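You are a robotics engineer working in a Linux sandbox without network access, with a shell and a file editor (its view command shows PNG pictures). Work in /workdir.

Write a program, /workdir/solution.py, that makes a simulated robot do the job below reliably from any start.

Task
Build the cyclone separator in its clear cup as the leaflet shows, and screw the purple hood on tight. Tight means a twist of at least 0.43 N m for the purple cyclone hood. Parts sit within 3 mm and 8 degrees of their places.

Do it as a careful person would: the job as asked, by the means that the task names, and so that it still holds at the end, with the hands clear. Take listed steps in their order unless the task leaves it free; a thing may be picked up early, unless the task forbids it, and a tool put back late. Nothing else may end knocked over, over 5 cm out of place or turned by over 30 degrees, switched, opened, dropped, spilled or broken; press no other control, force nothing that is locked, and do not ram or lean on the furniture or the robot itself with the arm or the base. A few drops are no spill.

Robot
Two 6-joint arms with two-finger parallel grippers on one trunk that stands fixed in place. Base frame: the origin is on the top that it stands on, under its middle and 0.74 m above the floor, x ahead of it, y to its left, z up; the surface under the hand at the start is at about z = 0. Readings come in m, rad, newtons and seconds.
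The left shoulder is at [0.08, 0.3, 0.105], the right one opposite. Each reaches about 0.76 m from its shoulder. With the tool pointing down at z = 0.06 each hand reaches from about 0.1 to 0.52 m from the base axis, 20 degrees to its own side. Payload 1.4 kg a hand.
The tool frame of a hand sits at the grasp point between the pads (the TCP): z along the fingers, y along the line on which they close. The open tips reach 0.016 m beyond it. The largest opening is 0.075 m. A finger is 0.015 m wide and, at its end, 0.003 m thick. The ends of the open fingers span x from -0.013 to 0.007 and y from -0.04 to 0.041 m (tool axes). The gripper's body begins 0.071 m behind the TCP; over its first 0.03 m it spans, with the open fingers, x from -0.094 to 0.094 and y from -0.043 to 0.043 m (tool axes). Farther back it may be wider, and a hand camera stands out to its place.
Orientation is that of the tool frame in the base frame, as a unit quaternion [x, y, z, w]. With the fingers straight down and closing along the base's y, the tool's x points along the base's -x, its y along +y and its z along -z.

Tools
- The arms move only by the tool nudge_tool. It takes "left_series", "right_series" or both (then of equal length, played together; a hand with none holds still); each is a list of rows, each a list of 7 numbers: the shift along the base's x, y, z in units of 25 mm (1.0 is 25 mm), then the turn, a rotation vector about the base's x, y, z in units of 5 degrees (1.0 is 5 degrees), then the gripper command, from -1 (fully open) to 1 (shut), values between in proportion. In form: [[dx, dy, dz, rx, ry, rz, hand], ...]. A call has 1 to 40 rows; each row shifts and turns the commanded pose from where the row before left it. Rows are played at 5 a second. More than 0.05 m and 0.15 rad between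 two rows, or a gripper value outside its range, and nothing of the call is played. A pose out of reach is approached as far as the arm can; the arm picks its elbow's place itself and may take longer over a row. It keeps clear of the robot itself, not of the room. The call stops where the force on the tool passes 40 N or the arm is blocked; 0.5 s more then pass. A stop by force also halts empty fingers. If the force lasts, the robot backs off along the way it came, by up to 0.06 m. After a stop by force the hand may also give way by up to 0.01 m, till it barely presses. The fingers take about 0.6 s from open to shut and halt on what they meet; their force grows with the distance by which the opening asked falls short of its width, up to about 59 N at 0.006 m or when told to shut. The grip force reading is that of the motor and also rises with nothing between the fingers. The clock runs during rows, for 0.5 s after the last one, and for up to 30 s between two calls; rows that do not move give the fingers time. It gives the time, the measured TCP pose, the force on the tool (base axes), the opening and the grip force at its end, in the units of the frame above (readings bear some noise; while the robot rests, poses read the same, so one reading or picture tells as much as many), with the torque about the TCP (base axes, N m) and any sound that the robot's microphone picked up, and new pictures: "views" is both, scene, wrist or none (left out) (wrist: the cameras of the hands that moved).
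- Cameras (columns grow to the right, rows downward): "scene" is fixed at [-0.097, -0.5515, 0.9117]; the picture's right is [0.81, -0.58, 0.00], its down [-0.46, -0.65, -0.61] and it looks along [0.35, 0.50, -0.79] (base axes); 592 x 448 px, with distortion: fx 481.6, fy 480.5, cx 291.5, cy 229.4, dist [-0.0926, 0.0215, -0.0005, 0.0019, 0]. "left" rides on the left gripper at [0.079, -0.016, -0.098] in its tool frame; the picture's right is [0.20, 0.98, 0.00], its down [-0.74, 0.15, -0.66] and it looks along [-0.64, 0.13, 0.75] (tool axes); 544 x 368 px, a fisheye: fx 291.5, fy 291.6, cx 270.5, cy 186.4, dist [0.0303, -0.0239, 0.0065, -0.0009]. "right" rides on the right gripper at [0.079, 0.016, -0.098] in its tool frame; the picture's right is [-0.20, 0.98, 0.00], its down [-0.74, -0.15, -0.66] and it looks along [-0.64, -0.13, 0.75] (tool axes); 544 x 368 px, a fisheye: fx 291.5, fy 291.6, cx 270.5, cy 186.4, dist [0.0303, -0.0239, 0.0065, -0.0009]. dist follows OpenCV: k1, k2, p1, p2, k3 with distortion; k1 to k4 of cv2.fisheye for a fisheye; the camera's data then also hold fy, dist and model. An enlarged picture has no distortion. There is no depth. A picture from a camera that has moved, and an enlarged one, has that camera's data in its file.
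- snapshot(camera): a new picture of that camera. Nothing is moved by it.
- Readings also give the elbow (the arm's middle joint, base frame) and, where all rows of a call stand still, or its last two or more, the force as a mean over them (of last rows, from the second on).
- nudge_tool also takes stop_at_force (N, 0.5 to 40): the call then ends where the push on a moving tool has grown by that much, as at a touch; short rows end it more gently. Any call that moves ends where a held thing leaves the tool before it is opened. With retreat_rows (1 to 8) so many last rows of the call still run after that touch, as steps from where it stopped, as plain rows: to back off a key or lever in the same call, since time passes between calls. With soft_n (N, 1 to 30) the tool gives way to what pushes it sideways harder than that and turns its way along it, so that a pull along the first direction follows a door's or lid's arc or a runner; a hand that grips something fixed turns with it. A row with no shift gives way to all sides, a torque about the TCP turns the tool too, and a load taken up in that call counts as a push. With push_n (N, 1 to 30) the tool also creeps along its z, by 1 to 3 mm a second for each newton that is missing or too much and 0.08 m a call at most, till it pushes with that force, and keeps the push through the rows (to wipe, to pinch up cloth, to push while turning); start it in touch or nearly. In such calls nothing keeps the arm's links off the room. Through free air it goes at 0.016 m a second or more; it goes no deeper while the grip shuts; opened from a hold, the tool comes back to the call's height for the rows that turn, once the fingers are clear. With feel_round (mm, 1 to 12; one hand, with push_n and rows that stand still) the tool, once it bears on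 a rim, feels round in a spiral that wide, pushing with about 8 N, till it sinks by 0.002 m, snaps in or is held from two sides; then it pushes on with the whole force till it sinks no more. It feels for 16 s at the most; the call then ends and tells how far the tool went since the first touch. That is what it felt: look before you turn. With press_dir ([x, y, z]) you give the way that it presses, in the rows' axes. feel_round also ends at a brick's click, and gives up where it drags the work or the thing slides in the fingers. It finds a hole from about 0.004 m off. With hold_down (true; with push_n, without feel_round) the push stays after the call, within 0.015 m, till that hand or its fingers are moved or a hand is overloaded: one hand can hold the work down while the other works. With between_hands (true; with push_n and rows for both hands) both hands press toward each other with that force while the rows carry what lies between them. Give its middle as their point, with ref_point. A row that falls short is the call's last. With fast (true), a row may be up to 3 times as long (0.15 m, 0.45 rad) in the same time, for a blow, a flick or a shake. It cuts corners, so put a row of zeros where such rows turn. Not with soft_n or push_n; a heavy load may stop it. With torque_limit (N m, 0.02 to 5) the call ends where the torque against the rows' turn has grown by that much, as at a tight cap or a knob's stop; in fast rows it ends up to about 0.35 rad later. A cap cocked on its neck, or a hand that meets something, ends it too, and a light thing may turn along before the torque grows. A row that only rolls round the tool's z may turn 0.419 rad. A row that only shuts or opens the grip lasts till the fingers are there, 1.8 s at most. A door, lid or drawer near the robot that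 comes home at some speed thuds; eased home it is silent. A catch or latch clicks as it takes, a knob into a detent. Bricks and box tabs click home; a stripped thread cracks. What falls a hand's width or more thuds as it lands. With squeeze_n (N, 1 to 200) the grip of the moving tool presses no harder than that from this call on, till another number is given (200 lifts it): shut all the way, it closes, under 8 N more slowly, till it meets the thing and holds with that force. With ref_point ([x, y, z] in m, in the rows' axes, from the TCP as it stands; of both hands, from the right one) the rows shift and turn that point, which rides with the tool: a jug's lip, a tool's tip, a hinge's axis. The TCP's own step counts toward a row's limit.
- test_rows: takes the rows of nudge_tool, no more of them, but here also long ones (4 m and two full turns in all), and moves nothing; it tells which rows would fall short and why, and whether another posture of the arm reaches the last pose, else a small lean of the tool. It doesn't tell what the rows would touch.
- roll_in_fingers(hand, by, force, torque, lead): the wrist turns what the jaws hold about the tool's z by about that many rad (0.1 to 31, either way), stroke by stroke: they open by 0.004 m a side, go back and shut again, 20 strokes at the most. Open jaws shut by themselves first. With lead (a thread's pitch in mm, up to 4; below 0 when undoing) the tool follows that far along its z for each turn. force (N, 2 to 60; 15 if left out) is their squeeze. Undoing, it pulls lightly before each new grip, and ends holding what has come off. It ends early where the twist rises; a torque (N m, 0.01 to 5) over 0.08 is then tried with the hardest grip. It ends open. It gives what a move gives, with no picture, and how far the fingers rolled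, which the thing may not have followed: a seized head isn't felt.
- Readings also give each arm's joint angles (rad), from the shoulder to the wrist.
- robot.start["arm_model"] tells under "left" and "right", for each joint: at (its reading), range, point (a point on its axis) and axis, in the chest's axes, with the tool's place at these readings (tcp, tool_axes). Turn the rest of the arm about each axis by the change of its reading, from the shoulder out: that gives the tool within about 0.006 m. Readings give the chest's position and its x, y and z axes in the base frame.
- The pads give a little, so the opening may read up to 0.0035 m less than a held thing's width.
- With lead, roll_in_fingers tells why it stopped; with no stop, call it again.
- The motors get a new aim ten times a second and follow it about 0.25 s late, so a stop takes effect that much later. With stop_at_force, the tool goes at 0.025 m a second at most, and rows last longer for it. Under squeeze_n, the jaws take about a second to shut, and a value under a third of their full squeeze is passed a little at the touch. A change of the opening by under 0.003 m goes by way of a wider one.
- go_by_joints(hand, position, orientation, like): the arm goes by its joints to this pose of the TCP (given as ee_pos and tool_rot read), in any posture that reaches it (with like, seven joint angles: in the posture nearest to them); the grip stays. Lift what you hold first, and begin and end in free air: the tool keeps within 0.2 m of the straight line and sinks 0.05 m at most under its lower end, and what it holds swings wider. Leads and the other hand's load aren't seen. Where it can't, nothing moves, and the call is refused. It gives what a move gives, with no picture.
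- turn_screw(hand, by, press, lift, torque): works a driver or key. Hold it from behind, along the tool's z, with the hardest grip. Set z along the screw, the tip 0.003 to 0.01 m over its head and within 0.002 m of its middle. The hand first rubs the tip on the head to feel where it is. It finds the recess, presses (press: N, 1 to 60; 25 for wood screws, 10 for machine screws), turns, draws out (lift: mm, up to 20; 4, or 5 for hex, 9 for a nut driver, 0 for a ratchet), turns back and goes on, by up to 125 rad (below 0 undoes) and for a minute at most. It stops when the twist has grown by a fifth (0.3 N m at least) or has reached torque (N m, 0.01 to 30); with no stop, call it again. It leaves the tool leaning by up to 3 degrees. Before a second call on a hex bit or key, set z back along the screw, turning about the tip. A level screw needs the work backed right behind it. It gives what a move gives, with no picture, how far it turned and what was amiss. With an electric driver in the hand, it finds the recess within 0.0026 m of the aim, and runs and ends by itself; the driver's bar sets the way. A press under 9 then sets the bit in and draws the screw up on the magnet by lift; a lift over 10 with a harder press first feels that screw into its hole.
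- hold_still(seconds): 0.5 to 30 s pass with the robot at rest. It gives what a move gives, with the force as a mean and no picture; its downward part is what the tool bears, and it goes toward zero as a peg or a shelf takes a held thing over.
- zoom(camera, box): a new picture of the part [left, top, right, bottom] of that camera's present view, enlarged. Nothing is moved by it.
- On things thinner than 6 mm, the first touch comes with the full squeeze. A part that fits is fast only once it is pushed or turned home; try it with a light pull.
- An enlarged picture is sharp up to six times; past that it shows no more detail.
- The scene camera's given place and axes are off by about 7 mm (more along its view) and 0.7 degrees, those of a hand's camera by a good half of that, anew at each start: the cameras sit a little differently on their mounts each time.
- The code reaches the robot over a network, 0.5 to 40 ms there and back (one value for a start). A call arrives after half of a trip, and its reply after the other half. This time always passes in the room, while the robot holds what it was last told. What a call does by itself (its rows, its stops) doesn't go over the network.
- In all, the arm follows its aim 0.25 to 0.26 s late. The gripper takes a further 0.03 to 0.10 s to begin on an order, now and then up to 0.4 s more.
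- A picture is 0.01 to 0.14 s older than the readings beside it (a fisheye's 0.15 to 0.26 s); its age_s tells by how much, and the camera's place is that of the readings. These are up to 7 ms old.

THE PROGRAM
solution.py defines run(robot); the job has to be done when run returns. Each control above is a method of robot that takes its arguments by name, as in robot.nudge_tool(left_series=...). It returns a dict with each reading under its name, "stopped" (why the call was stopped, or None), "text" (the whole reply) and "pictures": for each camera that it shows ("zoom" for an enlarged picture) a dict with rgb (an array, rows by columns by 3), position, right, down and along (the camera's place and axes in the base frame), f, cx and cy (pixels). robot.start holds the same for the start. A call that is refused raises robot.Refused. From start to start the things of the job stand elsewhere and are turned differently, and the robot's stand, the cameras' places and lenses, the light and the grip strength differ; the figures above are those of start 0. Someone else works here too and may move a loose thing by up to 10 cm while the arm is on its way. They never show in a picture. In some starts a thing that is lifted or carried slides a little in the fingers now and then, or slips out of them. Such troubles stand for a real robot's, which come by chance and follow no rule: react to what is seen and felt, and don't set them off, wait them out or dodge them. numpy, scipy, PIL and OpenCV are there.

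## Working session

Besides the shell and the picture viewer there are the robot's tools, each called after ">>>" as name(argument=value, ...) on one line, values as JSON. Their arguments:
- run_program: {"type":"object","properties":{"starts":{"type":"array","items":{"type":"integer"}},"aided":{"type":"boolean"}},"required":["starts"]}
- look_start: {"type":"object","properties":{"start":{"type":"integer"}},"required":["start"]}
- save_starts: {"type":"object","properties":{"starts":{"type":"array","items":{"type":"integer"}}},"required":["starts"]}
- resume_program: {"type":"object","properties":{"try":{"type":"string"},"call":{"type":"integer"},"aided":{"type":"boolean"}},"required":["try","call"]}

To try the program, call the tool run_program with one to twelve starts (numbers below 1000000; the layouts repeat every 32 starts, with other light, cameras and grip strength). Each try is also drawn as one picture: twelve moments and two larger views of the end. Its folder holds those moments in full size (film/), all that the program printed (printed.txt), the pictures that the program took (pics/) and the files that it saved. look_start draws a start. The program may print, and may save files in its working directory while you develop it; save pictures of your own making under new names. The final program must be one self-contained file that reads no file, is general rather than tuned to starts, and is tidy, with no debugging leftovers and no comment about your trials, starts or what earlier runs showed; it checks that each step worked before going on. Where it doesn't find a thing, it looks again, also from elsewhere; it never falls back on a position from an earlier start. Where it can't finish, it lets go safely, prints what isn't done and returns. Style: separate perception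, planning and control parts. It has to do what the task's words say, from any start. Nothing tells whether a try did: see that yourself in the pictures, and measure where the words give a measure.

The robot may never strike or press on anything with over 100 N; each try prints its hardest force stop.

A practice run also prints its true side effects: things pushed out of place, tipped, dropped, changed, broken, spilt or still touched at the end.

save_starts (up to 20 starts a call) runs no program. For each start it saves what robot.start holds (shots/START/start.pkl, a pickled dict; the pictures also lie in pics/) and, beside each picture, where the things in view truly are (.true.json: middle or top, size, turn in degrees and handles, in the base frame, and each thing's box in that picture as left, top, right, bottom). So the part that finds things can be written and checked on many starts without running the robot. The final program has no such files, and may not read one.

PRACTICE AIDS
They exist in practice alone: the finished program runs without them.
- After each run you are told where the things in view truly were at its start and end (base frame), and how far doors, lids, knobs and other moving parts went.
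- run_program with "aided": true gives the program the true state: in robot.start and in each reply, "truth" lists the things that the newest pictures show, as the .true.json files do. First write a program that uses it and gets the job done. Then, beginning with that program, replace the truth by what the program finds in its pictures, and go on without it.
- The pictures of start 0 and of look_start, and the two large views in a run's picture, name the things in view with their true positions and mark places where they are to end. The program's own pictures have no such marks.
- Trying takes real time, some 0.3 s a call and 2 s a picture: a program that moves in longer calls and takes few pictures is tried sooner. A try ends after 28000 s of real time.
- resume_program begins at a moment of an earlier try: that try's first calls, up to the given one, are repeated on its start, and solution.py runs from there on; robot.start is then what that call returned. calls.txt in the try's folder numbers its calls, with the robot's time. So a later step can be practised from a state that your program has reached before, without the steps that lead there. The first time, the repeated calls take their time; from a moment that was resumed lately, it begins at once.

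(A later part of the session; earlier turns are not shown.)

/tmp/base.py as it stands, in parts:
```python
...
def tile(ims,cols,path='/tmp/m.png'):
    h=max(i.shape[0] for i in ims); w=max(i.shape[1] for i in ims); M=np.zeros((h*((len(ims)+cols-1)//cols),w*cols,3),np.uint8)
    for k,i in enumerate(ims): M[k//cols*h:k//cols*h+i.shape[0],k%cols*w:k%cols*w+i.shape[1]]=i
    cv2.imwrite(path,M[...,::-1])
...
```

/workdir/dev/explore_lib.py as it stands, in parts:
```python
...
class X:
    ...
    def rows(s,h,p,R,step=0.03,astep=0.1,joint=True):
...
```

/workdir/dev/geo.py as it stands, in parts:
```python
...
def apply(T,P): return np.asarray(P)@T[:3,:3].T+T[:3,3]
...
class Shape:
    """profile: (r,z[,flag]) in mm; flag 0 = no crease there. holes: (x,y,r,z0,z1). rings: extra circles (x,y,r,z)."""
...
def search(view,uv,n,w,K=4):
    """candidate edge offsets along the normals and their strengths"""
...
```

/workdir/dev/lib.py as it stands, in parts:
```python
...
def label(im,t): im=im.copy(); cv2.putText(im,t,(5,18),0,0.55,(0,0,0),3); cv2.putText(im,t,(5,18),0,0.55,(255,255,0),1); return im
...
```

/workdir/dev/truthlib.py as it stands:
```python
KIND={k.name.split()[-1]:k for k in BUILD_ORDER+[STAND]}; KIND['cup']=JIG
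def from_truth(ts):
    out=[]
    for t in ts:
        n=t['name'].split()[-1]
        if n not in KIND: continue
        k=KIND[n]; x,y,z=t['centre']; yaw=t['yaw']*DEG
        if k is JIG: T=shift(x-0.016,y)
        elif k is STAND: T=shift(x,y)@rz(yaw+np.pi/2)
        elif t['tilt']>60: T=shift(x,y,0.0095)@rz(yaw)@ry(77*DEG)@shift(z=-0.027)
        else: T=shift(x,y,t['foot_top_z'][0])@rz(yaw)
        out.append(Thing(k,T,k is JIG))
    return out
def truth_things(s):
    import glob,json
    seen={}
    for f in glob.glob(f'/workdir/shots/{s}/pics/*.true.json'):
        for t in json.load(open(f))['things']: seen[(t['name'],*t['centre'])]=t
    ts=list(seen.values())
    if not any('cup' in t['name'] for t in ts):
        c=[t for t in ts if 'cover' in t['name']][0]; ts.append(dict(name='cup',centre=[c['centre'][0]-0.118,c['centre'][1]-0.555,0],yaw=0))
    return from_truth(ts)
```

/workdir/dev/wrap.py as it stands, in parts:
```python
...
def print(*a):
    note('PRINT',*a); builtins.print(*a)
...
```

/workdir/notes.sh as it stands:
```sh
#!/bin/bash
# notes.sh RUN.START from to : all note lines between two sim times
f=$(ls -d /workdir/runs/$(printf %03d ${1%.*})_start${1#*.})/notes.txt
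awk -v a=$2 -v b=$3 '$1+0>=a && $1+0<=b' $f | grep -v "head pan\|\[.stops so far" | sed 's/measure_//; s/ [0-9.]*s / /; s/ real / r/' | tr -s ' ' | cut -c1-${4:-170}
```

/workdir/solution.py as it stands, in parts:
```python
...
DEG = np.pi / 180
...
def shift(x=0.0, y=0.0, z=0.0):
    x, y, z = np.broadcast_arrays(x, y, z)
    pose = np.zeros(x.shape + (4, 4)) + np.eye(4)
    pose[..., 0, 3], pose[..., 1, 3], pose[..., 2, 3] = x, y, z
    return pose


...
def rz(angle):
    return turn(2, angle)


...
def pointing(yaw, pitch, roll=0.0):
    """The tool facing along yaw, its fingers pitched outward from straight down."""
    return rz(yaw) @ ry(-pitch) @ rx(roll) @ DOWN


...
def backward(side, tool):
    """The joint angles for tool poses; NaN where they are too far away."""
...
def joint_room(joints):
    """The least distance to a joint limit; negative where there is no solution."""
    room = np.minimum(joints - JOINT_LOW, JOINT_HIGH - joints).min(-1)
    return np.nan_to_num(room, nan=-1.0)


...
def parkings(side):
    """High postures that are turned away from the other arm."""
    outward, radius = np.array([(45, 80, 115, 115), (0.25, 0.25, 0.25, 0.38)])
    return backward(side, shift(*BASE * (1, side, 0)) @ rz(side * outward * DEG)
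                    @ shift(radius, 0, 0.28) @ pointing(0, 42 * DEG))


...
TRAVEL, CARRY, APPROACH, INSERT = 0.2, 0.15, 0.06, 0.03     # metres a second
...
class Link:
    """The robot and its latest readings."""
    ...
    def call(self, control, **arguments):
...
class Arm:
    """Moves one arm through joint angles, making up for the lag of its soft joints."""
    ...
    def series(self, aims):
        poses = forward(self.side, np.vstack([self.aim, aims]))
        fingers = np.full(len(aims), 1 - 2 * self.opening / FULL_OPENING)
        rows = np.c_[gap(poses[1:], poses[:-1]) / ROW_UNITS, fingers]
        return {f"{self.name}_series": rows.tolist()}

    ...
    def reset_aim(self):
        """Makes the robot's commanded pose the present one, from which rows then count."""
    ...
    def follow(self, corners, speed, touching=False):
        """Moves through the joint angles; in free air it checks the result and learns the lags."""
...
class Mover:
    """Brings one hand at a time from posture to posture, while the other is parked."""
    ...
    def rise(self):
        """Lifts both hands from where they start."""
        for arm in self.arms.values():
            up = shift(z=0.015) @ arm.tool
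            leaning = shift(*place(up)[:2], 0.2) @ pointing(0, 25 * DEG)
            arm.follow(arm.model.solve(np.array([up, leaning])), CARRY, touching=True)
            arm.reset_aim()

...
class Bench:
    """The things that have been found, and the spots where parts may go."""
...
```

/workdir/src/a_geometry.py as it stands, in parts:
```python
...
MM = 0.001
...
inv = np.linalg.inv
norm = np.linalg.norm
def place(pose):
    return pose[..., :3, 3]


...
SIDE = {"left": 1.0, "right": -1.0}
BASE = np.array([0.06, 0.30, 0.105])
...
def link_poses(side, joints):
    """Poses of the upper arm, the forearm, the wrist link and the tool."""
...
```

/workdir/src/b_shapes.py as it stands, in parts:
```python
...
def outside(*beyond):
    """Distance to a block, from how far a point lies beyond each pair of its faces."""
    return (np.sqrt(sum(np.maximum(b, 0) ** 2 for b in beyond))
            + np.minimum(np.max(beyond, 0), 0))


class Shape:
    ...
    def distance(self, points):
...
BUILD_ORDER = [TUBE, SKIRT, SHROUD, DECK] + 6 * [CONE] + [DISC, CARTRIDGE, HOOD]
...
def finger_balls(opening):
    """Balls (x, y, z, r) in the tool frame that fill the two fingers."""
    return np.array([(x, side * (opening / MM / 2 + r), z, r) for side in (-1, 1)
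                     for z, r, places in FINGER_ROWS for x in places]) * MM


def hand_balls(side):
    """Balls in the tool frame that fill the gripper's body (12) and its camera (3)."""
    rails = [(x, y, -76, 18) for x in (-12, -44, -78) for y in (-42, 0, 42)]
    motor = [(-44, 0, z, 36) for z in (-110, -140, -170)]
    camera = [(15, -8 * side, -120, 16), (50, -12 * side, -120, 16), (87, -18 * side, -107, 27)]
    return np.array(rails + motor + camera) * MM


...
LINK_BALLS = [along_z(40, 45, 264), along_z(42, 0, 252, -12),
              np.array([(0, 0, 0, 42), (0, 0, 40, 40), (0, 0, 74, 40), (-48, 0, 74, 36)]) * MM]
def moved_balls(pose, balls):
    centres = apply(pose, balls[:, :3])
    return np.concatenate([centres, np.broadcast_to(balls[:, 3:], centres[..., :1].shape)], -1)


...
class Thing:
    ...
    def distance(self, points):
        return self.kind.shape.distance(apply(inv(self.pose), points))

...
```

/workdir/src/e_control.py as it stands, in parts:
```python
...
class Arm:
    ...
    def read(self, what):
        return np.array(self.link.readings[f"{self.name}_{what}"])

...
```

```bash
cd /workdir; grep -n "MOVE YELLOW\|test_rows" runs/029_start105/notes.txt | cut -c1-200 | sed -n 1,30p; grep -h "it does with" runs/030_start137/notes.txt | cut -c1-330 | sort | uniq | head -5
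python3 - <<'E'
exec(open('/workdir/dev/lib.py').read())
out=[]
for s in range(16):
    for t in truth_things(s):
        if t.kind in BUILD_ORDER:
            p=t.middle
            for h,sg in SIDE.items():
                d=p[:2]-BASE[:2]*(1,sg); r=norm(d)
                if r<0.175: out.append((round(r*1000),s,t.kind.name.split()[-1],h,(p[:2]*1000).round(), round(np.degrees(np.arctan2(d[1],d[0])))))
for o in sorted(out,key=lambda o:o[0]): print(*o)
E
```

```text
16:  28.2   test_rows: left hand would fall short: row 5, 6, 7, 8 (row 5: the arm would meet the robot's body; short by 0.035 m and 0.087 rad; no clear posture reaches the last pose from here; it does
17:  28.2   test_rows: left hand would fall short: row 6, 7, 8, 9 (row 6: the arm would meet the robot's body; short by 0.016 m and 0.035 rad; no clear posture reaches the last pose from here; it does
18:  28.2   test_rows: left hand would fall short: row 7, 8 (row 7: the arm would meet the robot's body; short by 0.027 m and 0.052 rad; no clear posture reaches the last pose from here; it does with 
19:  28.2   test_rows: left hand would fall short: row 5, 6, 7, 8 (row 5: the arm would meet the robot's body; short by 0.029 m and 0.07 rad; no clear posture reaches the last pose from here; it does 
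182: 236.4   test_rows: right hand would fall short: row 3, 4 (row 3: the arm would meet the robot's body; short by 0.004 m and 0.0 rad; no clear posture reaches the last pose from here)
188: 247.5   test_rows: right hand would fall short: row 4 (row 4: the arm would meet the robot's body; short by 0.012 m and 0.0 rad; no clear posture reaches the last pose from here)
194: 259.8   test_rows: right hand would fall short: row 3, 4 (row 3: the arm would meet the robot's body; short by 0.005 m and 0.0 rad; no clear posture reaches the last pose from here)
200: 272.9   test_rows: right hand would fall short: row 4 (row 4: the arm would meet the robot's body; short by 0.011 m and 0.0 rad; no clear posture reaches the last pose from here)
206: 286.8   test_rows: right hand would fall short: row 3, 4 (row 3: the arm would meet the robot's body; short by 0.004 m and 0.0 rad; no clear posture reaches the last pose from here)
344: 498.8   test_rows: left hand would fall short: row 11, 12, 13 (row 11: the arm would meet the robot's body; short by 0.059 m and 0.087 rad; another posture of the arm reaches the last pose)
345: 498.8   test_rows: left hand would fall short: row 11, 12, 13 (row 11: the arm would meet the robot's body; short by 0.061 m and 0.07 rad; another posture of the arm reaches the last pose)
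346: 498.8   test_rows: left hand would fall short: row 11, 12, 13 (row 11: the arm would meet the robot's body; short by 0.05 m and 0.087 rad; another posture of the arm reaches the last pose)
347: 498.8   test_rows: left hand would fall short: row 12, 13, 14 (row 12: the arm would meet the robot's body; short by 0.024 m and 0.035 rad; another posture of the arm reaches the last pose)
353: 506.7   test_rows: right hand would fall short: row 2, 3, 4 (row 2: the arm would meet the robot's body; short by 0.006 m and 0.0 rad; no clear posture reaches the last pose from here; it does wi
360: 510.7   test_rows: right hand would fall short: row 2, 3, 4 (row 2: the arm would meet the robot's body; short by 0.019 m and 0.017 rad; another posture of the arm reaches the last pose)
  23.2   test_rows: left hand would fall short: row 12, 13, 14, 15, 16, 17, 18, 19 (row 12: the arm would meet the robot's body; short by 0.014 m and 0.087 rad; no clear posture reaches the last pose from here; it does with the tool turned by [0.14, 0.209, -0.017] rad about the b
  23.2   test_rows: left hand would fall short: row 13, 14, 15, 16, 17, 18, 19 (row 13: the arm would meet the robot's body; short by 0.009 m and 0.07 rad; no clear posture reaches the last pose from here; it does with the tool turned by [0.14, 0.209, -0.017] rad about the base a
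  23.2   test_rows: left hand would fall short: row 13, 14, 15, 16, 17, 18, 19 (row 13: the arm would meet the robot's body; short by 0.016 m and 0.105 rad; no clear posture reaches the last pose from here; it does with the tool turned by [0.14, 0.209, -0.017] rad about the base 
  23.2   test_rows: left hand would fall short: row 13, 14, 15, 16, 17, 18, 19, 20 (row 13: the arm would meet the robot's body; short by 0.008 m and 0.052 rad; no clear posture reaches the last pose from here; it does with the tool turned by [0.14, 0.209, -0.017] rad about the b
 864.7   test_rows: right hand would fall short: row 10, 11 (row 10: the arm would meet the robot's body; short by 0.014 m and 0.017 rad; no clear posture reaches the last pose from here; it does with the tool turned by [0.489, -0.157, 0.122] rad about the base axes)
91 2 cone right [ 134. -248.] 35
114 15 cartridge right [ 159. -244.] 29
118 0 cone right [ 172. -336.] -18
123 13 cone right [ 182. -306.] -3
124 9 cone right [  86. -422.] -78
124 14 cone right [ 157. -222.] 39
131 4 cone right [ 188. -324.] -11
133 12 cone right [ 190. -332.] -14
137 9 skirt left [192. 265.] -15
137 15 cone right [ 186. -353.] -23
138 7 tube left [173. 222.] -35
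146 6 cone right [ 144. -180.] 55
149 9 cartridge right [  19. -157.] 106
154 8 cone right [ 163. -186.] 48
155 1 tube left [121. 157.] -67
155 6 cartridge right [ 182. -395.] -38
158 8 cone right [ 217. -319.] -7
158 12 cone right [ 180. -402.] -40
163 7 cone right [ 167. -177.] 49
166 5 cone right [ 209. -374.] -26
166 11 cartridge right [ 175. -180.] 46
168 0 cone left [218. 243.] -20
168 4 tube left [144. 154.] -60
172 13 cone right [  91. -469.] -80
174 2 cone right [ 202. -200.] 35
```

```bash
cd /workdir
cat > dev/probe.py <<'E'


import os,pickle,time
def run(robot):
    seed=int(os.getcwd().split('start')[-1]); rng=np.random.default_rng(seed)
    link=Link(robot); arms={n:Arm(link,n) for n in SIDE}; mover=Mover(arms,Bench()); mover.rise()
    name='left' if seed%4==3 else 'right'; arm=arms[name]; other=arms['left' if name=='right' else 'right']
    other.follow([parkings(other.side)[1]],TRAVEL,touching=True)
    neutral=backward(arm.side,shift(*BASE*(1,arm.side,0))@shift(0.27,0,0.24)@pointing(0,30*DEG))
    arm.follow([neutral],TRAVEL,touching=True); arm.reset_aim()
    out=[]; t0=time.time()
    while time.time()-t0<420:
        if seed%4==2:
            az=rng.uniform(-125,150)*DEG; r=rng.uniform(0.03,0.35); z=rng.uniform(0.01,0.3); roll=rng.uniform(-30,30); pitch=rng.uniform(-60,70)
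        else:
            az=rng.uniform(-110,125)*DEG; r=rng.uniform(0.04,0.19); z=rng.uniform(0.01,0.09); roll=rng.uniform(-30,30)*(rng.random()<0.3); pitch=rng.uniform(-50,50)
        az*=-arm.side
        T=shift(*BASE*(1,arm.side,0))@rz(az)@shift(r,0,z)@pointing(rng.uniform(-130,130)*DEG,pitch*DEG,roll*DEG)
        q=backward(arm.side,T)
        if joint_room(q)<0.02: continue
        mid=neutral.copy(); mid[0]=q[0]; mid[5]=q[5]
        aims=np.vstack([np.linspace(arm.aim,mid,9)[1:],mid+(q-mid)*(1-np.linspace(1,0,33)[1:,None]**1.5)])
        arm.opening=[0.046,0.075,0.0][rng.choice(3,p=(0.5,0.3,0.2))]
        try: text=link.call('test_rows',**arm.series(aims))['text']
        except Trouble as e: text=str(e)
        out.append(dict(side=arm.side,aims=aims,opening=arm.opening,text=[l for l in text.split('\n') if not l.startswith('truth')][0][:600],start=arm.aim))
    pickle.dump(out,open('probe.pkl','wb')); print(len(out))
E
cat src/[a-g]*.py dev/probe.py > solution.py; python3 -m py_compile solution.py
```

```text
(no output)
```

>>> run_program(starts=[0,1,2,3], aided=true)

```text
start 0: the program ran to its end; ended at 63 s after 1989 calls; force stops 0; side effects: none; picture: runs/031_start0/film.png
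truly, at the start (base frame, m): grey dust tube middle [0.443, 0.103, 0.034], turned 120.0 degrees; orange dust skirt middle [0.258, 0.349, 0.014], turned 76.0 degrees; mesh shroud middle [0.442, 0.268, 0.025], turned 62.0 degrees; white cone deck middle [0.455, 0.441, 0.01], turned 142.0 degrees; yellow cyclone cone middle [0.076, -0.092, 0.027], turned 170.0 degrees; yellow cyclone cone middle [0.217, 0.243, 0.027], turned 12.0 degrees; yellow cyclone cone middle [0.13, 0.036, 0.027], turned -100.0 degrees; yellow cyclone cone middle [0.346, -0.145, 0.027], turned 173.0 degrees; yellow cyclone cone middle [0.172, -0.335, 0.027], turned -73.0 degrees; yellow cyclone cone middle [0.445, 0.02, 0.027], turned 63.0 degrees; blue vortex disc middle [0.427, -0.1, 0.018], turned -90.0 degrees; small pleated cartridge middle [0.301, -0.335, 0.015], turned 140.0 degrees; purple cyclone hood middle [0.489, -0.269, 0.053], turned -121.0 degrees; cone stand middle [0.282, -0.13, 0.02], turned -90.0 degrees; clear cyclone cup middle [0.308, 0.065, 0.049], turned -90.0 degrees; cyclone leaflet middle [0.636, 0.065, 0.133], turned -90.0 degrees
truly, at the end (base frame, m): grey dust tube middle [0.443, 0.103, 0.034], turned 120.0 degrees; orange dust skirt middle [0.258, 0.349, 0.014], turned 76.0 degrees; mesh shroud middle [0.442, 0.268, 0.025], turned 62.0 degrees; white cone deck middle [0.455, 0.441, 0.01], turned 142.0 degrees; yellow cyclone cone middle [0.217, 0.243, 0.027], turned 12.0 degrees; yellow cyclone cone middle [0.13, 0.036, 0.027], turned -100.0 degrees; yellow cyclone cone middle [0.346, -0.145, 0.027], turned 173.0 degrees; yellow cyclone cone middle [0.172, -0.335, 0.027], turned -73.0 degrees; yellow cyclone cone middle [0.445, 0.02, 0.027], turned 63.0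 degrees; blue vortex disc middle [0.427, -0.1, 0.018], turned -90.0 degrees; small pleated cartridge middle [0.301, -0.335, 0.015], turned 140.0 degrees; purple cyclone hood middle [0.489, -0.269, 0.053], turned -121.0 degrees; cone stand middle [0.282, -0.13, 0.02], turned -90.0 degrees; bearing block middle [0.247, 0.588, 0.022], turned -90.0 degrees; bearing block middle [0.247, 0.652, 0.022], turned -90.0 degrees; comb board middle [0.272, 0.62, 0.011], turned -90.0 degrees
1982

start 1: the program ran to its end; ended at 54 s after 1951 calls; force stops 0; side effects: none; picture: runs/031_start1/film.png
truly, at the start (base frame, m): grey dust tube middle [0.121, 0.157, 0.034], turned 168.0 degrees; orange dust skirt middle [0.305, 0.355, 0.014], turned -91.0 degrees; mesh shroud middle [0.427, 0.204, 0.025], turned 89.0 degrees; white cone deck middle [0.513, 0.387, 0.01], turned -168.0 degrees; yellow cyclone cone middle [0.175, -0.056, 0.027], turned 97.0 degrees; yellow cyclone cone middle [0.143, -0.105, 0.027], turned -144.0 degrees; yellow cyclone cone middle [0.385, -0.05, 0.027], turned -128.0 degrees; yellow cyclone cone middle [0.455, 0.013, 0.027], turned 110.0 degrees; yellow cyclone cone middle [0.224, -0.223, 0.027], turned -16.0 degrees; yellow cyclone cone middle [0.207, -0.099, 0.027], turned -172.0 degrees; blue vortex disc middle [0.41, -0.153, 0.018], turned 11.0 degrees; small pleated cartridge middle [0.354, -0.299, 0.015], turned -63.0 degrees; purple cyclone hood middle [0.578, -0.291, 0.053], turned -22.0 degrees; cone stand middle [0.282, -0.13, 0.02], turned -90.0 degrees; clear cyclone cup middle [0.308, 0.065, 0.049], turned -90.0 degrees; cyclone leaflet middle [0.636, 0.065, 0.133], turned -90.0 degrees
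truly, at the end (base frame, m): grey dust tube middle [0.121, 0.157, 0.034], turned 168.0 degrees; orange dust skirt middle [0.305, 0.355, 0.014], turned -91.0 degrees; mesh shroud middle [0.427, 0.204, 0.025], turned 89.0 degrees; white cone deck middle [0.513, 0.387, 0.01], turned -168.0 degrees; yellow cyclone cone middle [0.143, -0.105, 0.027], turned -144.0 degrees; yellow cyclone cone middle [0.385, -0.05, 0.027], turned -128.0 degrees; yellow cyclone cone middle [0.455, 0.013, 0.027], turned 110.0 degrees; yellow cyclone cone middle [0.224, -0.223, 0.027], turned -16.0 degrees; blue vortex disc middle [0.41, -0.153, 0.018], turned 11.0 degrees; small pleated cartridge middle [0.354, -0.299, 0.015], turned -63.0 degrees; purple cyclone hood middle [0.578, -0.291, 0.053], turned -22.0 degrees; cone stand middle [0.282, -0.13, 0.02], turned -90.0 degrees; bearing block middle [0.247, 0.588, 0.022], turned -90.0 degrees; comb board middle [0.272, 0.62, 0.011], turned -90.0 degrees; red comb middle [0.302, 0.62, 0.024], turned -90.0 degrees; clear turbo brush cover middle [0.426, 0.62, 0.029], turned -90.0 degrees
1944

start 2: the program ran to its end; ended at 42 s after 2035 calls; force stops 0; side effects: none; picture: runs/031_start2/film.png
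truly, at the start (base frame, m): grey dust tube middle [0.133, 0.027, 0.034], turned 92.0 degrees; orange dust skirt middle [0.24, 0.099, 0.014], turned -98.0 degrees; mesh shroud middle [0.427, 0.089, 0.025], turned -82.0 degrees; white cone deck middle [0.522, 0.261, 0.01], turned -39.0 degrees; yellow cyclone cone middle [0.285, -0.187, 0.027], turned 34.0 degrees; yellow cyclone cone middle [0.459, -0.015, 0.027], turned -103.0 degrees; yellow cyclone cone middle [0.475, -0.088, 0.027], turned 109.0 degrees; yellow cyclone cone middle [0.165, -0.13, 0.027], turned 50.0 degrees; yellow cyclone cone middle [0.203, -0.2, 0.027], turned -154.0 degrees; yellow cyclone cone middle [0.134, -0.247, 0.027], turned -110.0 degrees; blue vortex disc middle [0.419, -0.262, 0.018], turned -92.0 degrees; small pleated cartridge middle [0.251, -0.46, 0.015], turned 22.0 degrees; purple cyclone hood middle [0.438, -0.408, 0.053], turned 90.0 degrees; cone stand middle [0.282, -0.28, 0.02], turned -90.0 degrees; clear turbo brush cover middle [0.426, 0.47, 0.029], turned -90.0 degrees; red comb middle [0.302, 0.47, 0.024], turned -90.0 degrees
truly, at the end (base frame, m): grey dust tube middle [0.133, 0.027, 0.034], turned 92.0 degrees; orange dust skirt middle [0.24, 0.099, 0.014], turned -98.0 degrees; mesh shroud middle [0.427, 0.089, 0.025], turned -82.0 degrees; white cone deck middle [0.522, 0.261, 0.01], turned -39.0 degrees; yellow cyclone cone middle [0.285, -0.187, 0.027], turned 34.0 degrees; yellow cyclone cone middle [0.459, -0.015, 0.027], turned -103.0 degrees; yellow cyclone cone middle [0.475, -0.088, 0.027], turned 109.0 degrees; yellow cyclone cone middle [0.165, -0.13, 0.027], turned 50.0 degrees; yellow cyclone cone middle [0.203, -0.2, 0.027], turned -154.0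 degrees; yellow cyclone cone middle [0.134, -0.247, 0.027], turned -110.0 degrees; blue vortex disc middle [0.419, -0.262, 0.018], turned -92.0 degrees; small pleated cartridge middle [0.251, -0.46, 0.015], turned 22.0 degrees; purple cyclone hood middle [0.438, -0.408, 0.053], turned 90.0 degrees; cone stand middle [0.282, -0.28, 0.02], turned -90.0 degrees; clear cyclone cup middle [0.308, -0.085, 0.049], turned -90.0 degrees; bearing block middle [0.247, 0.502, 0.022], turned -90.0 degrees
2028

start 3: the program ran to its end; ended at 39 s after 2030 calls; force stops 0; side effects: none; picture: runs/031_start3/film.png
truly, at the start (base frame, m): grey dust tube middle [0.327, 0.025, 0.034], turned 104.0 degrees; orange dust skirt middle [0.182, 0.111, 0.014], turned -179.0 degrees; mesh shroud middle [0.458, 0.053, 0.025], turned -87.0 degrees; white cone deck middle [0.449, 0.196, 0.01], turned -93.0 degrees; yellow cyclone cone middle [0.468, -0.098, 0.027], turned 21.0 degrees; yellow cyclone cone middle [0.159, -0.08, 0.027], turned 69.0 degrees; yellow cyclone cone middle [0.333, -0.483, 0.027], turned -73.0 degrees; yellow cyclone cone middle [0.441, -0.18, 0.027], turned 83.0 degrees; yellow cyclone cone middle [0.254, 0.026, 0.027], turned 12.0 degrees; yellow cyclone cone middle [0.39, -0.437, 0.027], turned 19.0 degrees; blue vortex disc middle [0.41, -0.277, 0.018], turned -3.0 degrees; small pleated cartridge middle [0.14, -0.484, 0.015], turned 50.0 degrees; purple cyclone hood middle [0.545, -0.478, 0.053], turned 52.0 degrees; clear turbo brush cover middle [0.426, 0.42, 0.029], turned -90.0 degrees; cone stand middle [0.282, -0.33, 0.02], turned -90.0 degrees; red comb middle [0.302, 0.42, 0.024], turned -90.0 degrees
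truly, at the end (base frame, m): grey dust tube middle [0.327, 0.025, 0.034], turned 104.0 degrees; orange dust skirt middle [0.182, 0.111, 0.014], turned -179.0 degrees; mesh shroud middle [0.458, 0.053, 0.025], turned -87.0 degrees; white cone deck middle [0.449, 0.196, 0.01], turned -93.0 degrees; yellow cyclone cone middle [0.468, -0.098, 0.027], turned 21.0 degrees; yellow cyclone cone middle [0.159, -0.08, 0.027], turned 69.0 degrees; yellow cyclone cone middle [0.333, -0.483, 0.027], turned -73.0 degrees; yellow cyclone cone middle [0.441, -0.18, 0.027], turned 83.0 degrees; yellow cyclone cone middle [0.254, 0.026, 0.027], turned 12.0 degrees; yellow cyclone cone middle [0.39, -0.437, 0.027], turned 19.0 degrees; blue vortex disc middle [0.41, -0.277, 0.018], turned -3.0 degrees; small pleated cartridge middle [0.14, -0.484, 0.015], turned 50.0 degrees; purple cyclone hood middle [0.545, -0.478, 0.053], turned 52.0 degrees; red comb middle [0.302, 0.42, 0.024], turned -90.0 degrees; bearing block middle [0.247, 0.388, 0.022], turned -90.0 degrees; clear turbo brush cover middle [0.426, 0.42, 0.029], turned -90.0 degrees
2023
```

```bash
cd /workdir; cat > dev/probefit.py <<'E'
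exec(open('/workdir/dev/lib.py').read())
import re,collections
def load():
    D=[]
    for f in sorted(glob.glob('/workdir/runs/031_start*/probe.pkl')):
        for e in pickle.load(open(f,'rb')):
            e['file']=int(f.split('start')[1][0]); t=e['text']; m=re.search(r'row ([0-9, .and]+?) ?\(row (\d+): ([^;]*);',t)
            e['ok']='every row' in t; e['first']=int(m[2]) if m else None; e['why']=m[3] if m else None
            s=re.search(r'short by ([0-9.]+) m and ([0-9.]+) rad',t); e['short']=(float(s[1]),float(s[2])) if s else None
            e['rows']=m[1] if m else None
            D.append(e)
    return D
if __name__=='__main__':
    D=load(); print(len(D),collections.Counter((e['file'],e['ok'],e['why']) for e in D))
    for e in [e for e in D if not e['ok']][:12]: print(e['text'][:230])
    for e in [e for e in D if not e['ok'] and e['why'] is None][:5]: print(e['text'][:330])
E
python3 dev/probefit.py
```

```text
7977 Counter({(2, True, None): 1320, (3, False, "the arm would meet the robot's body"): 1316, (1, False, "the arm would meet the robot's body"): 1303, (0, False, "the arm would meet the robot's body"): 1273, (0, True, None): 709, (2, False, "the arm would meet the robot's body"): 708, (3, True, None): 707, (1, True, None): 641})
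right hand would fall short: row 25, 26, 27, 28, 29, 30, 31, 32, 33, 34, 35, 36, 37, 38, 39, 40 (row 25: the arm would meet the robot's body; short by 0.014 m and 0.035 rad; no clear posture reaches the last pose from here)
right hand would fall short: row 7, 8, 9, 10, 11, 12, 13, 14, 15, 16, 17, 18, 19, 20, 21, 22, 23, 24, 25, 26, 27, 28, 29, 30, 31, 32, 33, 34, 35, 36, 37, 38, 39, 40 (row 7: the arm would meet the robot's body; short by 0.021 m and
right hand would fall short: row 36, 37, 38, 39, 40 (row 36: the arm would meet the robot's body; short by 0.004 m and 0.0 rad; no clear posture reaches the last pose from here; it does with the tool turned by [0.052, 0.506, 0.14]
right hand would fall short: row 38, 39, 40 (row 38: the arm would meet the robot's body; short by 0.007 m and 0.017 rad; no clear posture reaches the last pose from here; it does with the tool turned by [-0.14, 0.227, -0.035] rad
right hand would fall short: row 30, 31, 32, 33, 34, 35, 36, 37, 38, 39 (row 30: the arm would meet the robot's body; short by 0.008 m and 0.035 rad; no clear posture reaches the last pose from here)
right hand would fall short: row 33, 34, 35, 36, 37, 38, 39, 40 (row 33: the arm would meet the robot's body; short by 0.008 m and 0.017 rad; no clear posture reaches the last pose from here)
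right hand would fall short: row 7, 8, 9, 10, 11, 12, 13, 14, 15, 16, 17, 18, 19, 20, 21, 39, 40 (row 7: the arm would meet the robot's body; short by 0.056 m and 0.157 rad; no clear posture reaches the last pose from here; it doe
right hand would fall short: row 26, 27, 28, 29, 30, 31, 32, 33, 34, 35, 36, 37, 38 (row 26: the arm would meet the robot's body; short by 0.007 m and 0.017 rad; no clear posture reaches the last pose from here; it does with the t
right hand would fall short: row 24, 25, 26, 27, 28, 29, 30, 31, 32, 33, 34, 35, 36, 37, 38, 39, 40 (row 24: the arm would meet the robot's body; short by 0.003 m and 0.0 rad; no clear posture reaches the last pose from here; it d
right hand would fall short: row 36, 37, 38 (row 36: the arm would meet the robot's body; short by 0.004 m and 0.017 rad; no clear posture reaches the last pose from here; it does with the tool turned by [-0.017, 0.244, -0.105] ra
right hand would fall short: row 8, 9, 10, 11, 12, 13, 14, 15, 16, 17, 18, 19, 20, 21, 22, 23, 24, 25, 26, 27, 28, 29, 30, 31, 32, 33, 34, 35, 36, 37, 38, 39, 40 (row 8: the arm would meet the robot's body; short by 0.033 m and 0.
right hand would fall short: row 7, 8, 9, 10, 11, 12, 13, 14, 15, 16, 17, 18, 19, 20, 21, 22, 23, 24, 25, 26, 27, 28, 29, 30, 31, 32, 33, 34, 35, 36, 37, 38, 39, 40 (row 7: the arm would meet the robot's body; short by 0.01 m and 
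```

```bash
cd /workdir; python3 -c "import matplotlib; print(matplotlib.__version__)"; python3 -c "import sklearn" ; cat > /tmp/p1.py <<'E'
__name__='x'
exec(open('/workdir/dev/probefit.py').read())
D=load()
Q=[];S=[];W=[];K=[]   # joints, shortfall (0 ok), opening
for e in D:
    bad=set(map(int,e['rows'].split(','))) if e['rows'] else set()
    for i,q in enumerate(e['aims'],1):
        if i not in bad and (not bad or i<e['first']): Q.append(q);S.append(0);W.append(e['opening']);K.append(e['side'])
        elif i==e['first']: Q.append(q);S.append(e['short'][0]+1e-4);W.append(e['opening']);K.append(e['side'])
Q,S,W,K=map(np.array,(Q,S,W,K)); np.savez('/tmp/probe.npz',Q=Q,S=S,W=W,K=K)
print(len(Q),(S>0).sum(),np.percentile(S[S>0],[0,5,25,50,75,95]))
# all as the right arm (mirror): joints are the same
up,fo,wr,tool=link_poses(-1,Q)
def plot(ax,P,name):
    im=np.full((500,500,3),255,np.uint8)
    px=(P*1000*0.7+250).astype(int)
    for p in px[S==0][::3]: 
        if 0<=p[0]<500 and 0<=p[1]<500: im[499-p[1],p[0]]=(150,200,150)
    for p in px[(S>0)&(S<0.008)]:
        if 0<=p[0]<500 and 0<=p[1]<500: im[499-p[1],p[0]]=(255,0,0)
    for k in range(-3,4): im[:,250+70*k]//=2; im[249-70*k]//=2
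    return label(im,name)
cam=apply(tool,np.array([[.087,.018,-.107]]))[:,0]-BASE*(1,-1,0)
tip=place(tool)-BASE*(1,-1,0); el=place(fo)-BASE*(1,-1,0)
rz_=lambda P:np.c_[norm(P[:,:2],axis=1),P[:,2]]
ims=[plot(0,cam[:,:2],'cam xy'),plot(0,rz_(cam),'cam rz'),plot(0,tip[:,:2],'tip xy'),plot(0,rz_(tip),'tip rz'),plot(0,el[:,:2],'elbow xy'),plot(0,apply(inv(up),np.zeros((1,3)))[:,0][:,[0,2]]*0+np.einsum('nij,nj->ni',inv(up),np.c_[cam+BASE*(1,-1,0),np.ones(len(cam))])[:,[0,2]],'cam in upper xz')]
tile(ims,3)
E
python3 /tmp/p1.py
```

```text
250558 4600 [0.003 0.003 0.005 0.007 0.01  0.059]Traceback (most recent call last):
  File "<string>", line 1, in <module>
    import matplotlib; print(matplotlib.__version__)
    ^^^^^^^^^^^^^^^^^
ModuleNotFoundError: No module named 'matplotlib'
Traceback (most recent call last):
  File "<string>", line 1, in <module>
    import sklearn
ModuleNotFoundError: No module named 'sklearn'
```

View /tmp/m.png

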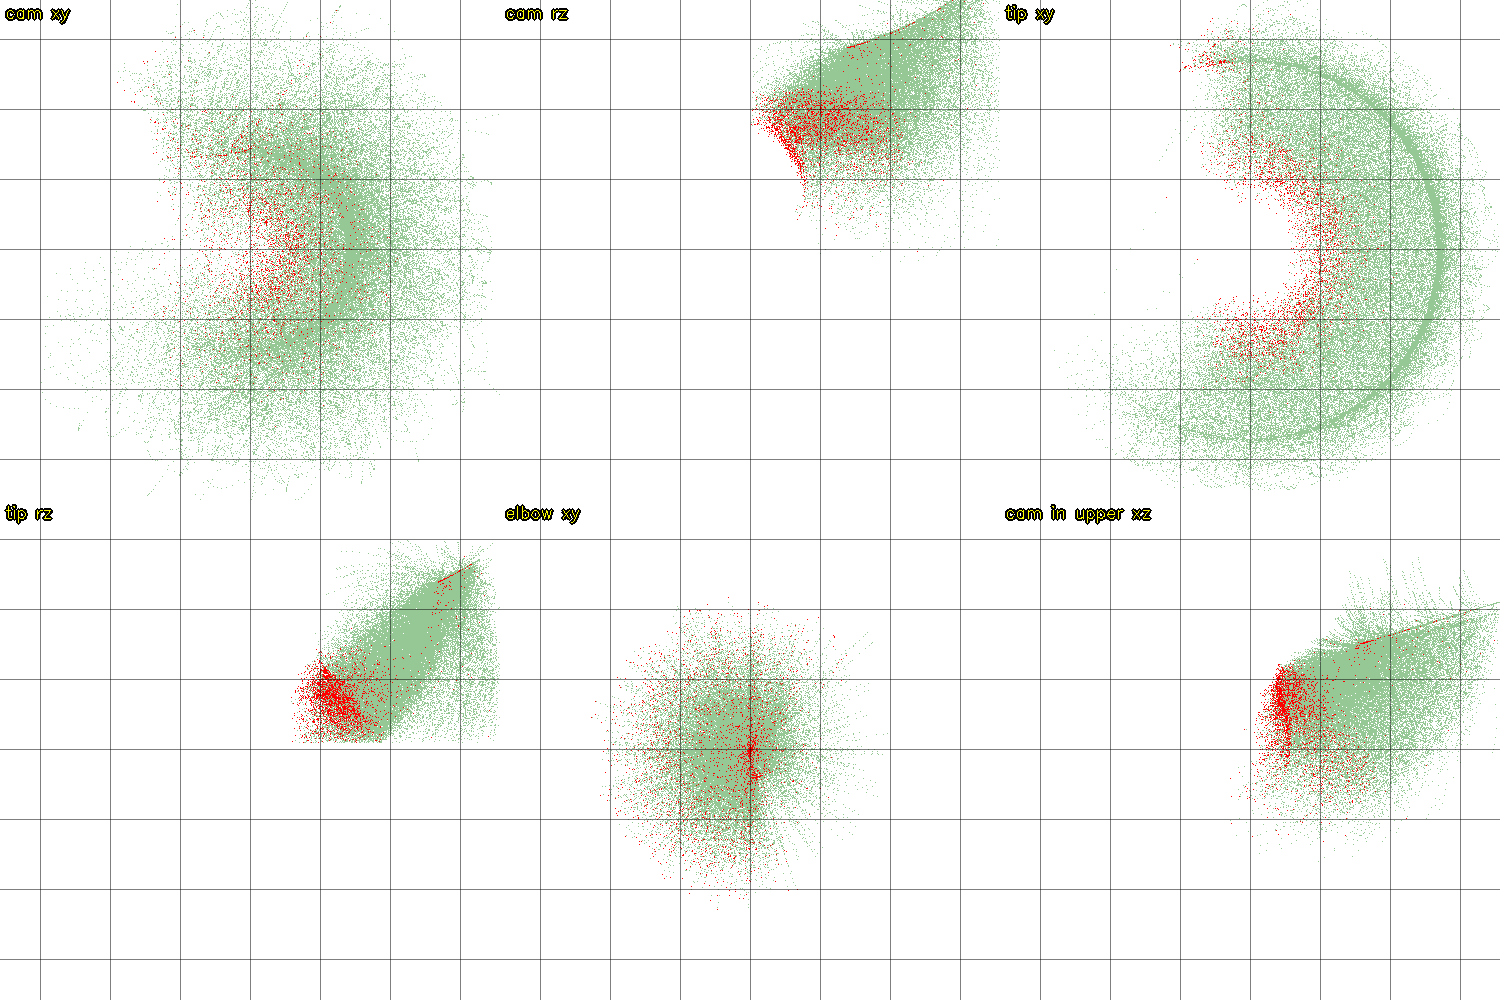

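```bash
cd /workdir; cat > /tmp/p2.py <<'E'
exec(open('/workdir/dev/lib.py').read())
z=np.load('/tmp/probe.npz'); Q,S,W,K=z['Q'],z['S'],z['W'],z['K']
keep=(S>0)|(np.r_[S[1:],0]>0)|(np.r_[S[2:],0,0]>0)|(np.arange(len(S))%5==0); Q,S,W,K=Q[keep],S[keep],W[keep],K[keep]
up,fo,wr,tool=link_poses(-1,Q); bad=S>0
B=BASE*(1,-1,0)
def fing(w): return finger_balls(w)
groups={}
hb=hand_balls(-1)
groups['rails']=moved_balls(tool,hb[:9]); groups['motor']=moved_balls(tool,hb[9:12]); groups['stick']=moved_balls(tool,hb[12:14]); groups['cam']=moved_balls(tool,hb[14:])
F=np.zeros((len(Q),len(fing(0)),4))
for w in np.unique(W): F[W==w]=moved_balls(tool[W==w],fing(w))
groups['fingers']=F; groups['fingers46']=moved_balls(tool,fing(0.046));groups['fingers75']=moved_balls(tool,fing(0.075))
groups['wrist']=moved_balls(wr,LINK_BALLS[2]); groups['fore']=moved_balls(fo,LINK_BALLS[1]); groups['upper']=moved_balls(up,LINK_BALLS[0])
def seg(P,a,b):
    d=b-a; t=np.clip(((P-a)*d).sum(-1)/(d*d).sum(-1),0,1); return norm(P-a-t[...,None]*d,axis=-1)
plate=Shape(blocks=[((-38,38),(-100,100),(0,20))])
obst={'upper':lambda P:seg(P,place(up)[:,None],place(fo)[:,None]),
 'plate':lambda P:plate.distance((P-B).reshape(-1,3)).reshape(P.shape[:-1]),
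 'column':lambda P:seg(P,B+(0,0,0),B+(0,0,.06)),
 'shoulder':lambda P:norm(P-place(up)[:,None],axis=-1),
 'mastfoot':lambda P:seg(P,np.array([0,0,0.]),np.array([0,0,0.03])),
 'mast':lambda P:seg(P,np.array([0,0,.06]),np.array([-.16,0,.54]))}
ex=np.zeros(len(Q),bool); rows=[]
for g,balls in groups.items():
    for o,f in obst.items():
        if o in('upper','shoulder') and g in('upper','fore'): continue
        d=(f(balls[...,:3])-balls[...,3]).min(1); lim=np.sort(d[~bad])[20]; e=bad&(d<lim+0.002)
        rows.append((e.sum(),g,o,round(lim*1000,1),e))
rows.sort(key=lambda r:-r[0])
for r in rows[:22]: print(r[:4],'new',(r[4]&~ex).sum()); ex|=r[4]
print(bad.sum(),ex.sum())
E
python3 /tmp/p2.py
```

```text
(np.int64(931), 'fingers75', 'mast', np.float64(22.1)) new 931
(np.int64(708), 'fingers46', 'mast', np.float64(16.8)) new 74
(np.int64(630), 'fingers', 'mast', np.float64(15.7)) new 23
(np.int64(629), 'rails', 'mast', np.float64(23.6)) new 48
(np.int64(541), 'fingers75', 'upper', np.float64(42.3)) new 541
(np.int64(539), 'fingers75', 'shoulder', np.float64(42.3)) new 0
(np.int64(329), 'motor', 'mast', np.float64(51.1)) new 3
(np.int64(286), 'cam', 'upper', np.float64(18.8)) new 286
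(np.int64(271), 'fingers46', 'upper', np.float64(49.3)) new 137
(np.int64(271), 'fingers46', 'shoulder', np.float64(49.3)) new 0
(np.int64(250), 'fingers', 'upper', np.float64(43.6)) new 41
(np.int64(250), 'fingers', 'shoulder', np.float64(43.6)) new 0
(np.int64(201), 'cam', 'shoulder', np.float64(31.9)) new 200
(np.int64(105), 'rails', 'upper', np.float64(46.7)) new 75
(np.int64(100), 'rails', 'shoulder', np.float64(46.7)) new 0
(np.int64(70), 'stick', 'upper', np.float64(48.0)) new 36
(np.int64(49), 'fingers75', 'plate', np.float64(-5.4)) new 47
(np.int64(48), 'stick', 'shoulder', np.float64(49.5)) new 4
(np.int64(44), 'fingers', 'column', np.float64(51.4)) new 21
(np.int64(43), 'upper', 'column', np.float64(27.4)) new 8
(np.int64(38), 'fingers46', 'column', np.float64(51.4)) new 4
(np.int64(36), 'cam', 'mast', np.float64(12.8)) new 27
4600 2506
```

```bash
cd /workdir; ./notes.sh 29.105 470 488 220 | tail -12; grep -n "blocked" runs/030_start143/notes.txt | cut -c1-300; t=$(grep "blocked" runs/030_start143/notes.txt | head -1 | awk '{print $1}'); ./notes.sh 30.143 $(python3 -c "print($t-16,$t+1)") 200 | grep -v test_rows | tail -14; nproc; free -g
```

```text
 475.4 #265 held v258 disc sup 0.70 n 439 moved [0.1 -0.0 0.1 -0.1 -0.1 0.8] err[0.3 -0.1 1.1] tilt 0.5/1 yaw 0.2 true[240 -86 145]
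 475.4 #266 assembly v259 sup 0.61 n 798 top moves [0.5 -0.7 0.7] [0.1 -0.1 -0.0]
 477.1 r v0.03 at [246 -100 160] err [-0.1 0.2 0.7 0.1 -0.3 0.0] F [-0 1 -1] Mz 0.05 w 20.7
 478.5 r v0.03T at [245 -101 148] err [-0.7 -0.3 0.9 0.4 -0.1 -0.1] F [0 0 1] Mz -0.03 w 20.7
 479.7 r v0.03T at [246 -101 146] err [-0.1 -0.7 6.6 0.2 -0.2 -0.2] F [-0 1 6] Mz -0.05 w 20.7
 479.7 == lower r1086 True z -0.3
 483.4 r v0.06 at [234 -113 188] err [-0.7 -0.4 -0.9 -0.0 0.3 0.3] F [0 -0 -2] Mz -0.03 w 31.3
 483.4 #267 assembly v260 sup 0.64 n 731 top moves [0.4 -0.6 1.4] [0.3 -0.1 -0.0]
 483.4 #268 seated v260 disc sup 0.72 n 549 moved [0.0 -0.8 0.3 -0.0 0.0 -0.3] err[0.3 -0.5 1.9] tilt 0.3/0 yaw 0.2 true[242 -86 131]
 483.4 == choose_move r1118 SMALL PLEATED CARTRIDGE right cost 0.7 pitch 20 final True[110 -38 151 50 99 35][49 -8 105 63 89 6]
 487.4 r v0.20 at [26 -181 78] err [4.9 4.6 8.1 0.4 0.3 -1.6] F [-0 -0 -1] Mz -0.02 w 74.4
 487.4 PRINT The small pleated cartridge: the right arm was stopped: stopped in row 10 (right hand): the arm was blocked (arm near the robot's body); the commanded pose is now the measured one.
353: 528.1   >> ['stops so far: 1', "stopped in row 9 (right hand): the arm was blocked (arm near the robot's body); the commanded pose is now the measured one"]
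355: 528.1 PRINT The small pleated cartridge: the right arm was stopped: stopped in row 9 (right hand): the arm was blocked (arm near the robot's body); the commanded pose is now the measured one.
 515.0 #255 held v168 disc sup 0.71 n 430 moved [-0.1 0.0 0.0 0.0 0.1 0.0] err[-0.2 0.2 1.1] tilt 0.2/0 yaw -0.1 true[292 -85 144]
 515.0 #256 assembly v169 sup 0.64 n 664 top moves [-0.6 -0.2 0.4] [-0.0 0.1 0.4]
 516.9 r v0.03 at [298 -108 158] err [0.4 0.2 0.7 -0.1 -0.0 -0.4] F [1 2 0] Mz 0.01 w 20.4
 518.2 r v0.03T at [298 -108 147] err [0.6 -0.6 1.7 0.1 -0.3 -0.2] F [1 1 1] Mz -0.01 w 20.4
 519.3 r v0.03T at [298 -109 146] err [0.3 -0.9 7.4 0.1 -0.3 -0.2] F [-1 1 7] Mz -0.04 w 20.4
 520.2 r v0.03 at [298 -109 146] err [0.1 -0.7 2.4 0.1 -0.3 -0.2] F [0 0 3] Mz -0.02 w 20.4
 520.2 == lower r935 True z 0.5
 524.1 r v0.06 at [286 -116 189] err [1.1 0.4 0.4 0.4 -0.2 -0.0] F [-1 0 -2] Mz 0.06 w 31.8
 524.1 #257 assembly v170 sup 0.69 n 520 top moves [0.1 -0.9 1.0] [-0.1 0.1 0.1]
 524.1 #258 seated v170 disc sup 0.71 n 550 moved [0.2 -1.1 0.8 0.0 -0.1 -0.1] err[0.3 -0.5 1.4] tilt 0.1/0 yaw 0.0 true[292 -86 131]
 524.1 == inspect r956 fixed True off [0.2 -1.1 0.0] err[0.2 -0.1 0.0] tilt 0.0/0 yaw -0.0 true[292 -86 131]
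 524.1 == first_move r960 MOVE SMALL PLEATED CARTRIDGE right cost 3.7 pitch 10 skew -0 final True[30 -37 150 59 97 42] to[302 -105 126]
 528.1 r v0.20 at [168 -254 86] err [10.3 7.8 14.1 -0.1 -0.8 3.6] F [-0 -1 -1] Mz -0.02 w 74.9
 528.1 PRINT The small pleated cartridge: the right arm was stopped: stopped in row 9 (right hand): the arm was blocked (arm near the robot's body); the commanded pose is now the measured one.
2
               total        used        free      shared  buff/cache   available
Mem:               3           0           3           0           0           3
Swap:              0           0           0
```

```bash
cd /workdir; cat > /tmp/p3.py <<'E'
exec(open('/workdir/dev/lib.py').read())
from scipy.optimize import least_squares
z=np.load('/tmp/probe.npz'); Q,S=z['Q'],z['S']
keep=((S>0)&(S<0.02))|((np.r_[S[1:],0]>0)&(S==0))|((np.r_[S[2:],0,0]>0)&(S==0)&(np.arange(len(S))%2==0))|((np.arange(len(S))%60==0)&(S==0)); Q,S=Q[keep],S[keep]
up,fo,wr,tool=link_poses(-1,Q); bad=S>0; B=BASE*(1,-1,0); print(len(Q))
l1=shift(*B)@rz(Q[:,0])
def seg(P,a,b):
    d=b-a; t=np.clip(((P-a)*d).sum(-1)/((d*d).sum(-1)+1e-12),0,1); return norm(P-a-t[...,None]*d,axis=-1)
H=np.vstack([finger_balls(0.075),hand_balls(-1)]); names=['f%d'%i for i in range(len(H)-15)]+['rail']*9+['motor']*3+['stick']*2+['cam']
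Wd=moved_balls(tool,H)
Pu=apply(inv(up),np.zeros((1,3)))*0+np.einsum('nij,nkj->nki',inv(up)[:,:3,:3],Wd[...,:3])+place(inv(up))[:,None]
P0=Wd[...,:3]; Pb=P0-B; R=Wd[...,3]
def box(P,lo,hi): return outside(*np.moveaxis(np.maximum(lo-P,P-hi),-1,0))
def parts(p):
    p=p*MM; rr=R.copy(); rr[:,-1]+=p[20]; rr[:,-3:-1]+=p[21]; rr[:,-6:-3]+=p[22]; rr[:,-15:-6]+=p[23]
    return np.array([seg(Pu,np.array([p[0],0,0]),np.array([p[0],0,.264]))-p[1],
      seg(Pu,np.array([0,-p[2],0]),np.array([0,p[2],0]))-p[3],
      seg(Pb,np.array([0,0,p[4]]),np.array([0,0,p[5]]))-p[6],
      box(Pb,np.array([-p[7],-p[8],-.1]),np.array([p[7],p[8],p[9]]))-0.01,
      seg(P0,np.array([p[10],0,p[11]]),np.array([p[12],0,p[13]]))-p[14],
      seg(P0,np.array([p[15],0,p[16]]),np.array([p[17],0,p[18]]))-p[19]])-rr
def res(p):
    d=parts(p).min((0,2))
    return np.where(bad,d+S*0.9,np.minimum(d+0.003,0))*1000
p0=np.array([0,30,15,45,20,50,52,30,80,0, 0,60,-160,540,25, 0,0,0,40,45, 0,0,0,0.])
r=least_squares(res,p0,loss='soft_l1',f_scale=2,x_scale=5,diff_step=None,max_nfev=25)
p=r.x; print(p.round(1)); e=res(p); print('bad resid',np.percentile(e[bad],[1,5,25,50,75,95,99]).round(1),'ok',np.percentile(e[~bad],[0.1,1,5]).round(1))
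D=parts(p); o=D.min(2).argmin(0); b=D.min(0).argmin(1)
import collections
for k,c in collections.Counter((int(i),names[j]) for i,j in zip(o[bad],b[bad])).most_common(24):
    m=bad&(o==k[0])&np.array([names[j]==k[1] for j in b]); print(k,c,np.percentile(e[m],[5,50,95]).round(1))
np.savez('/tmp/p3.npz',p=p,e=e,Q=Q,S=S,o=o,b=b)
E
time python3 /tmp/p3.py
```

```text
14719
[ -15.1   53.1   -1.1   49.5  -37.5   89.9   30.3   26.5   99.7   52.9  -12.   130.2 -216.6  640.7   25.7 -136.9  174.7    3.1   55.6   47.3  -12.9   -0.    -1.7    5.1]
bad resid [-8.5 -5.3 -1.8  1.   3.5  7.9 11.2] ok [-10.1  -5.1  -1.7]
(0, 'cam') 700 [-4.5  1.5  8.9]
(1, 'cam') 299 [-4.2  0.5  7.2]
(3, 'f0') 296 [-5.3  2.2 11.1]
(1, 'rail') 253 [-4.3  1.3  6.3]
(1, 'f16') 205 [-5.1  0.8  6.3]
(1, 'f36') 193 [-6.  -0.3  6.9]
(3, 'f20') 189 [-4.5  2.2  8.9]
(1, 'f12') 173 [-1.9  1.8  4.7]
(4, 'f39') 159 [-3.4  0.4  7.2]
(1, 'f32') 145 [-3.6  1.5  5.7]
(4, 'rail') 101 [-3.6  0.5  9.1]
(3, 'f1') 70 [-2.   0.6  6.5]
(4, 'f19') 68 [-4.7  0.   5.6]
(4, 'f20') 67 [-0.5  1.5  7.1]
(1, 'f5') 53 [-0.4  2.3  4. ]
(1, 'f8') 49 [0.3 2.4 4.3]
(1, 'f17') 39 [-7.  -4.4  0.8]
(3, 'f5') 34 [-6.   3.5 10.2]
(1, 'f18') 33 [-6.  -4.4 -0.8]
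(1, 'f25') 32 [-1.   1.7  3.8]
(1, 'f37') 27 [-7.7 -4.2 -0.3]
(3, 'f21') 27 [-3.2  1.6  5.2]
(3, 'f12') 25 [-3.5  1.   5.6]
(4, 'f35') 22 [-3.8 -1.7  1.2]
real	2m13.572s
user	2m8.753s
sys	0m7.362s
```

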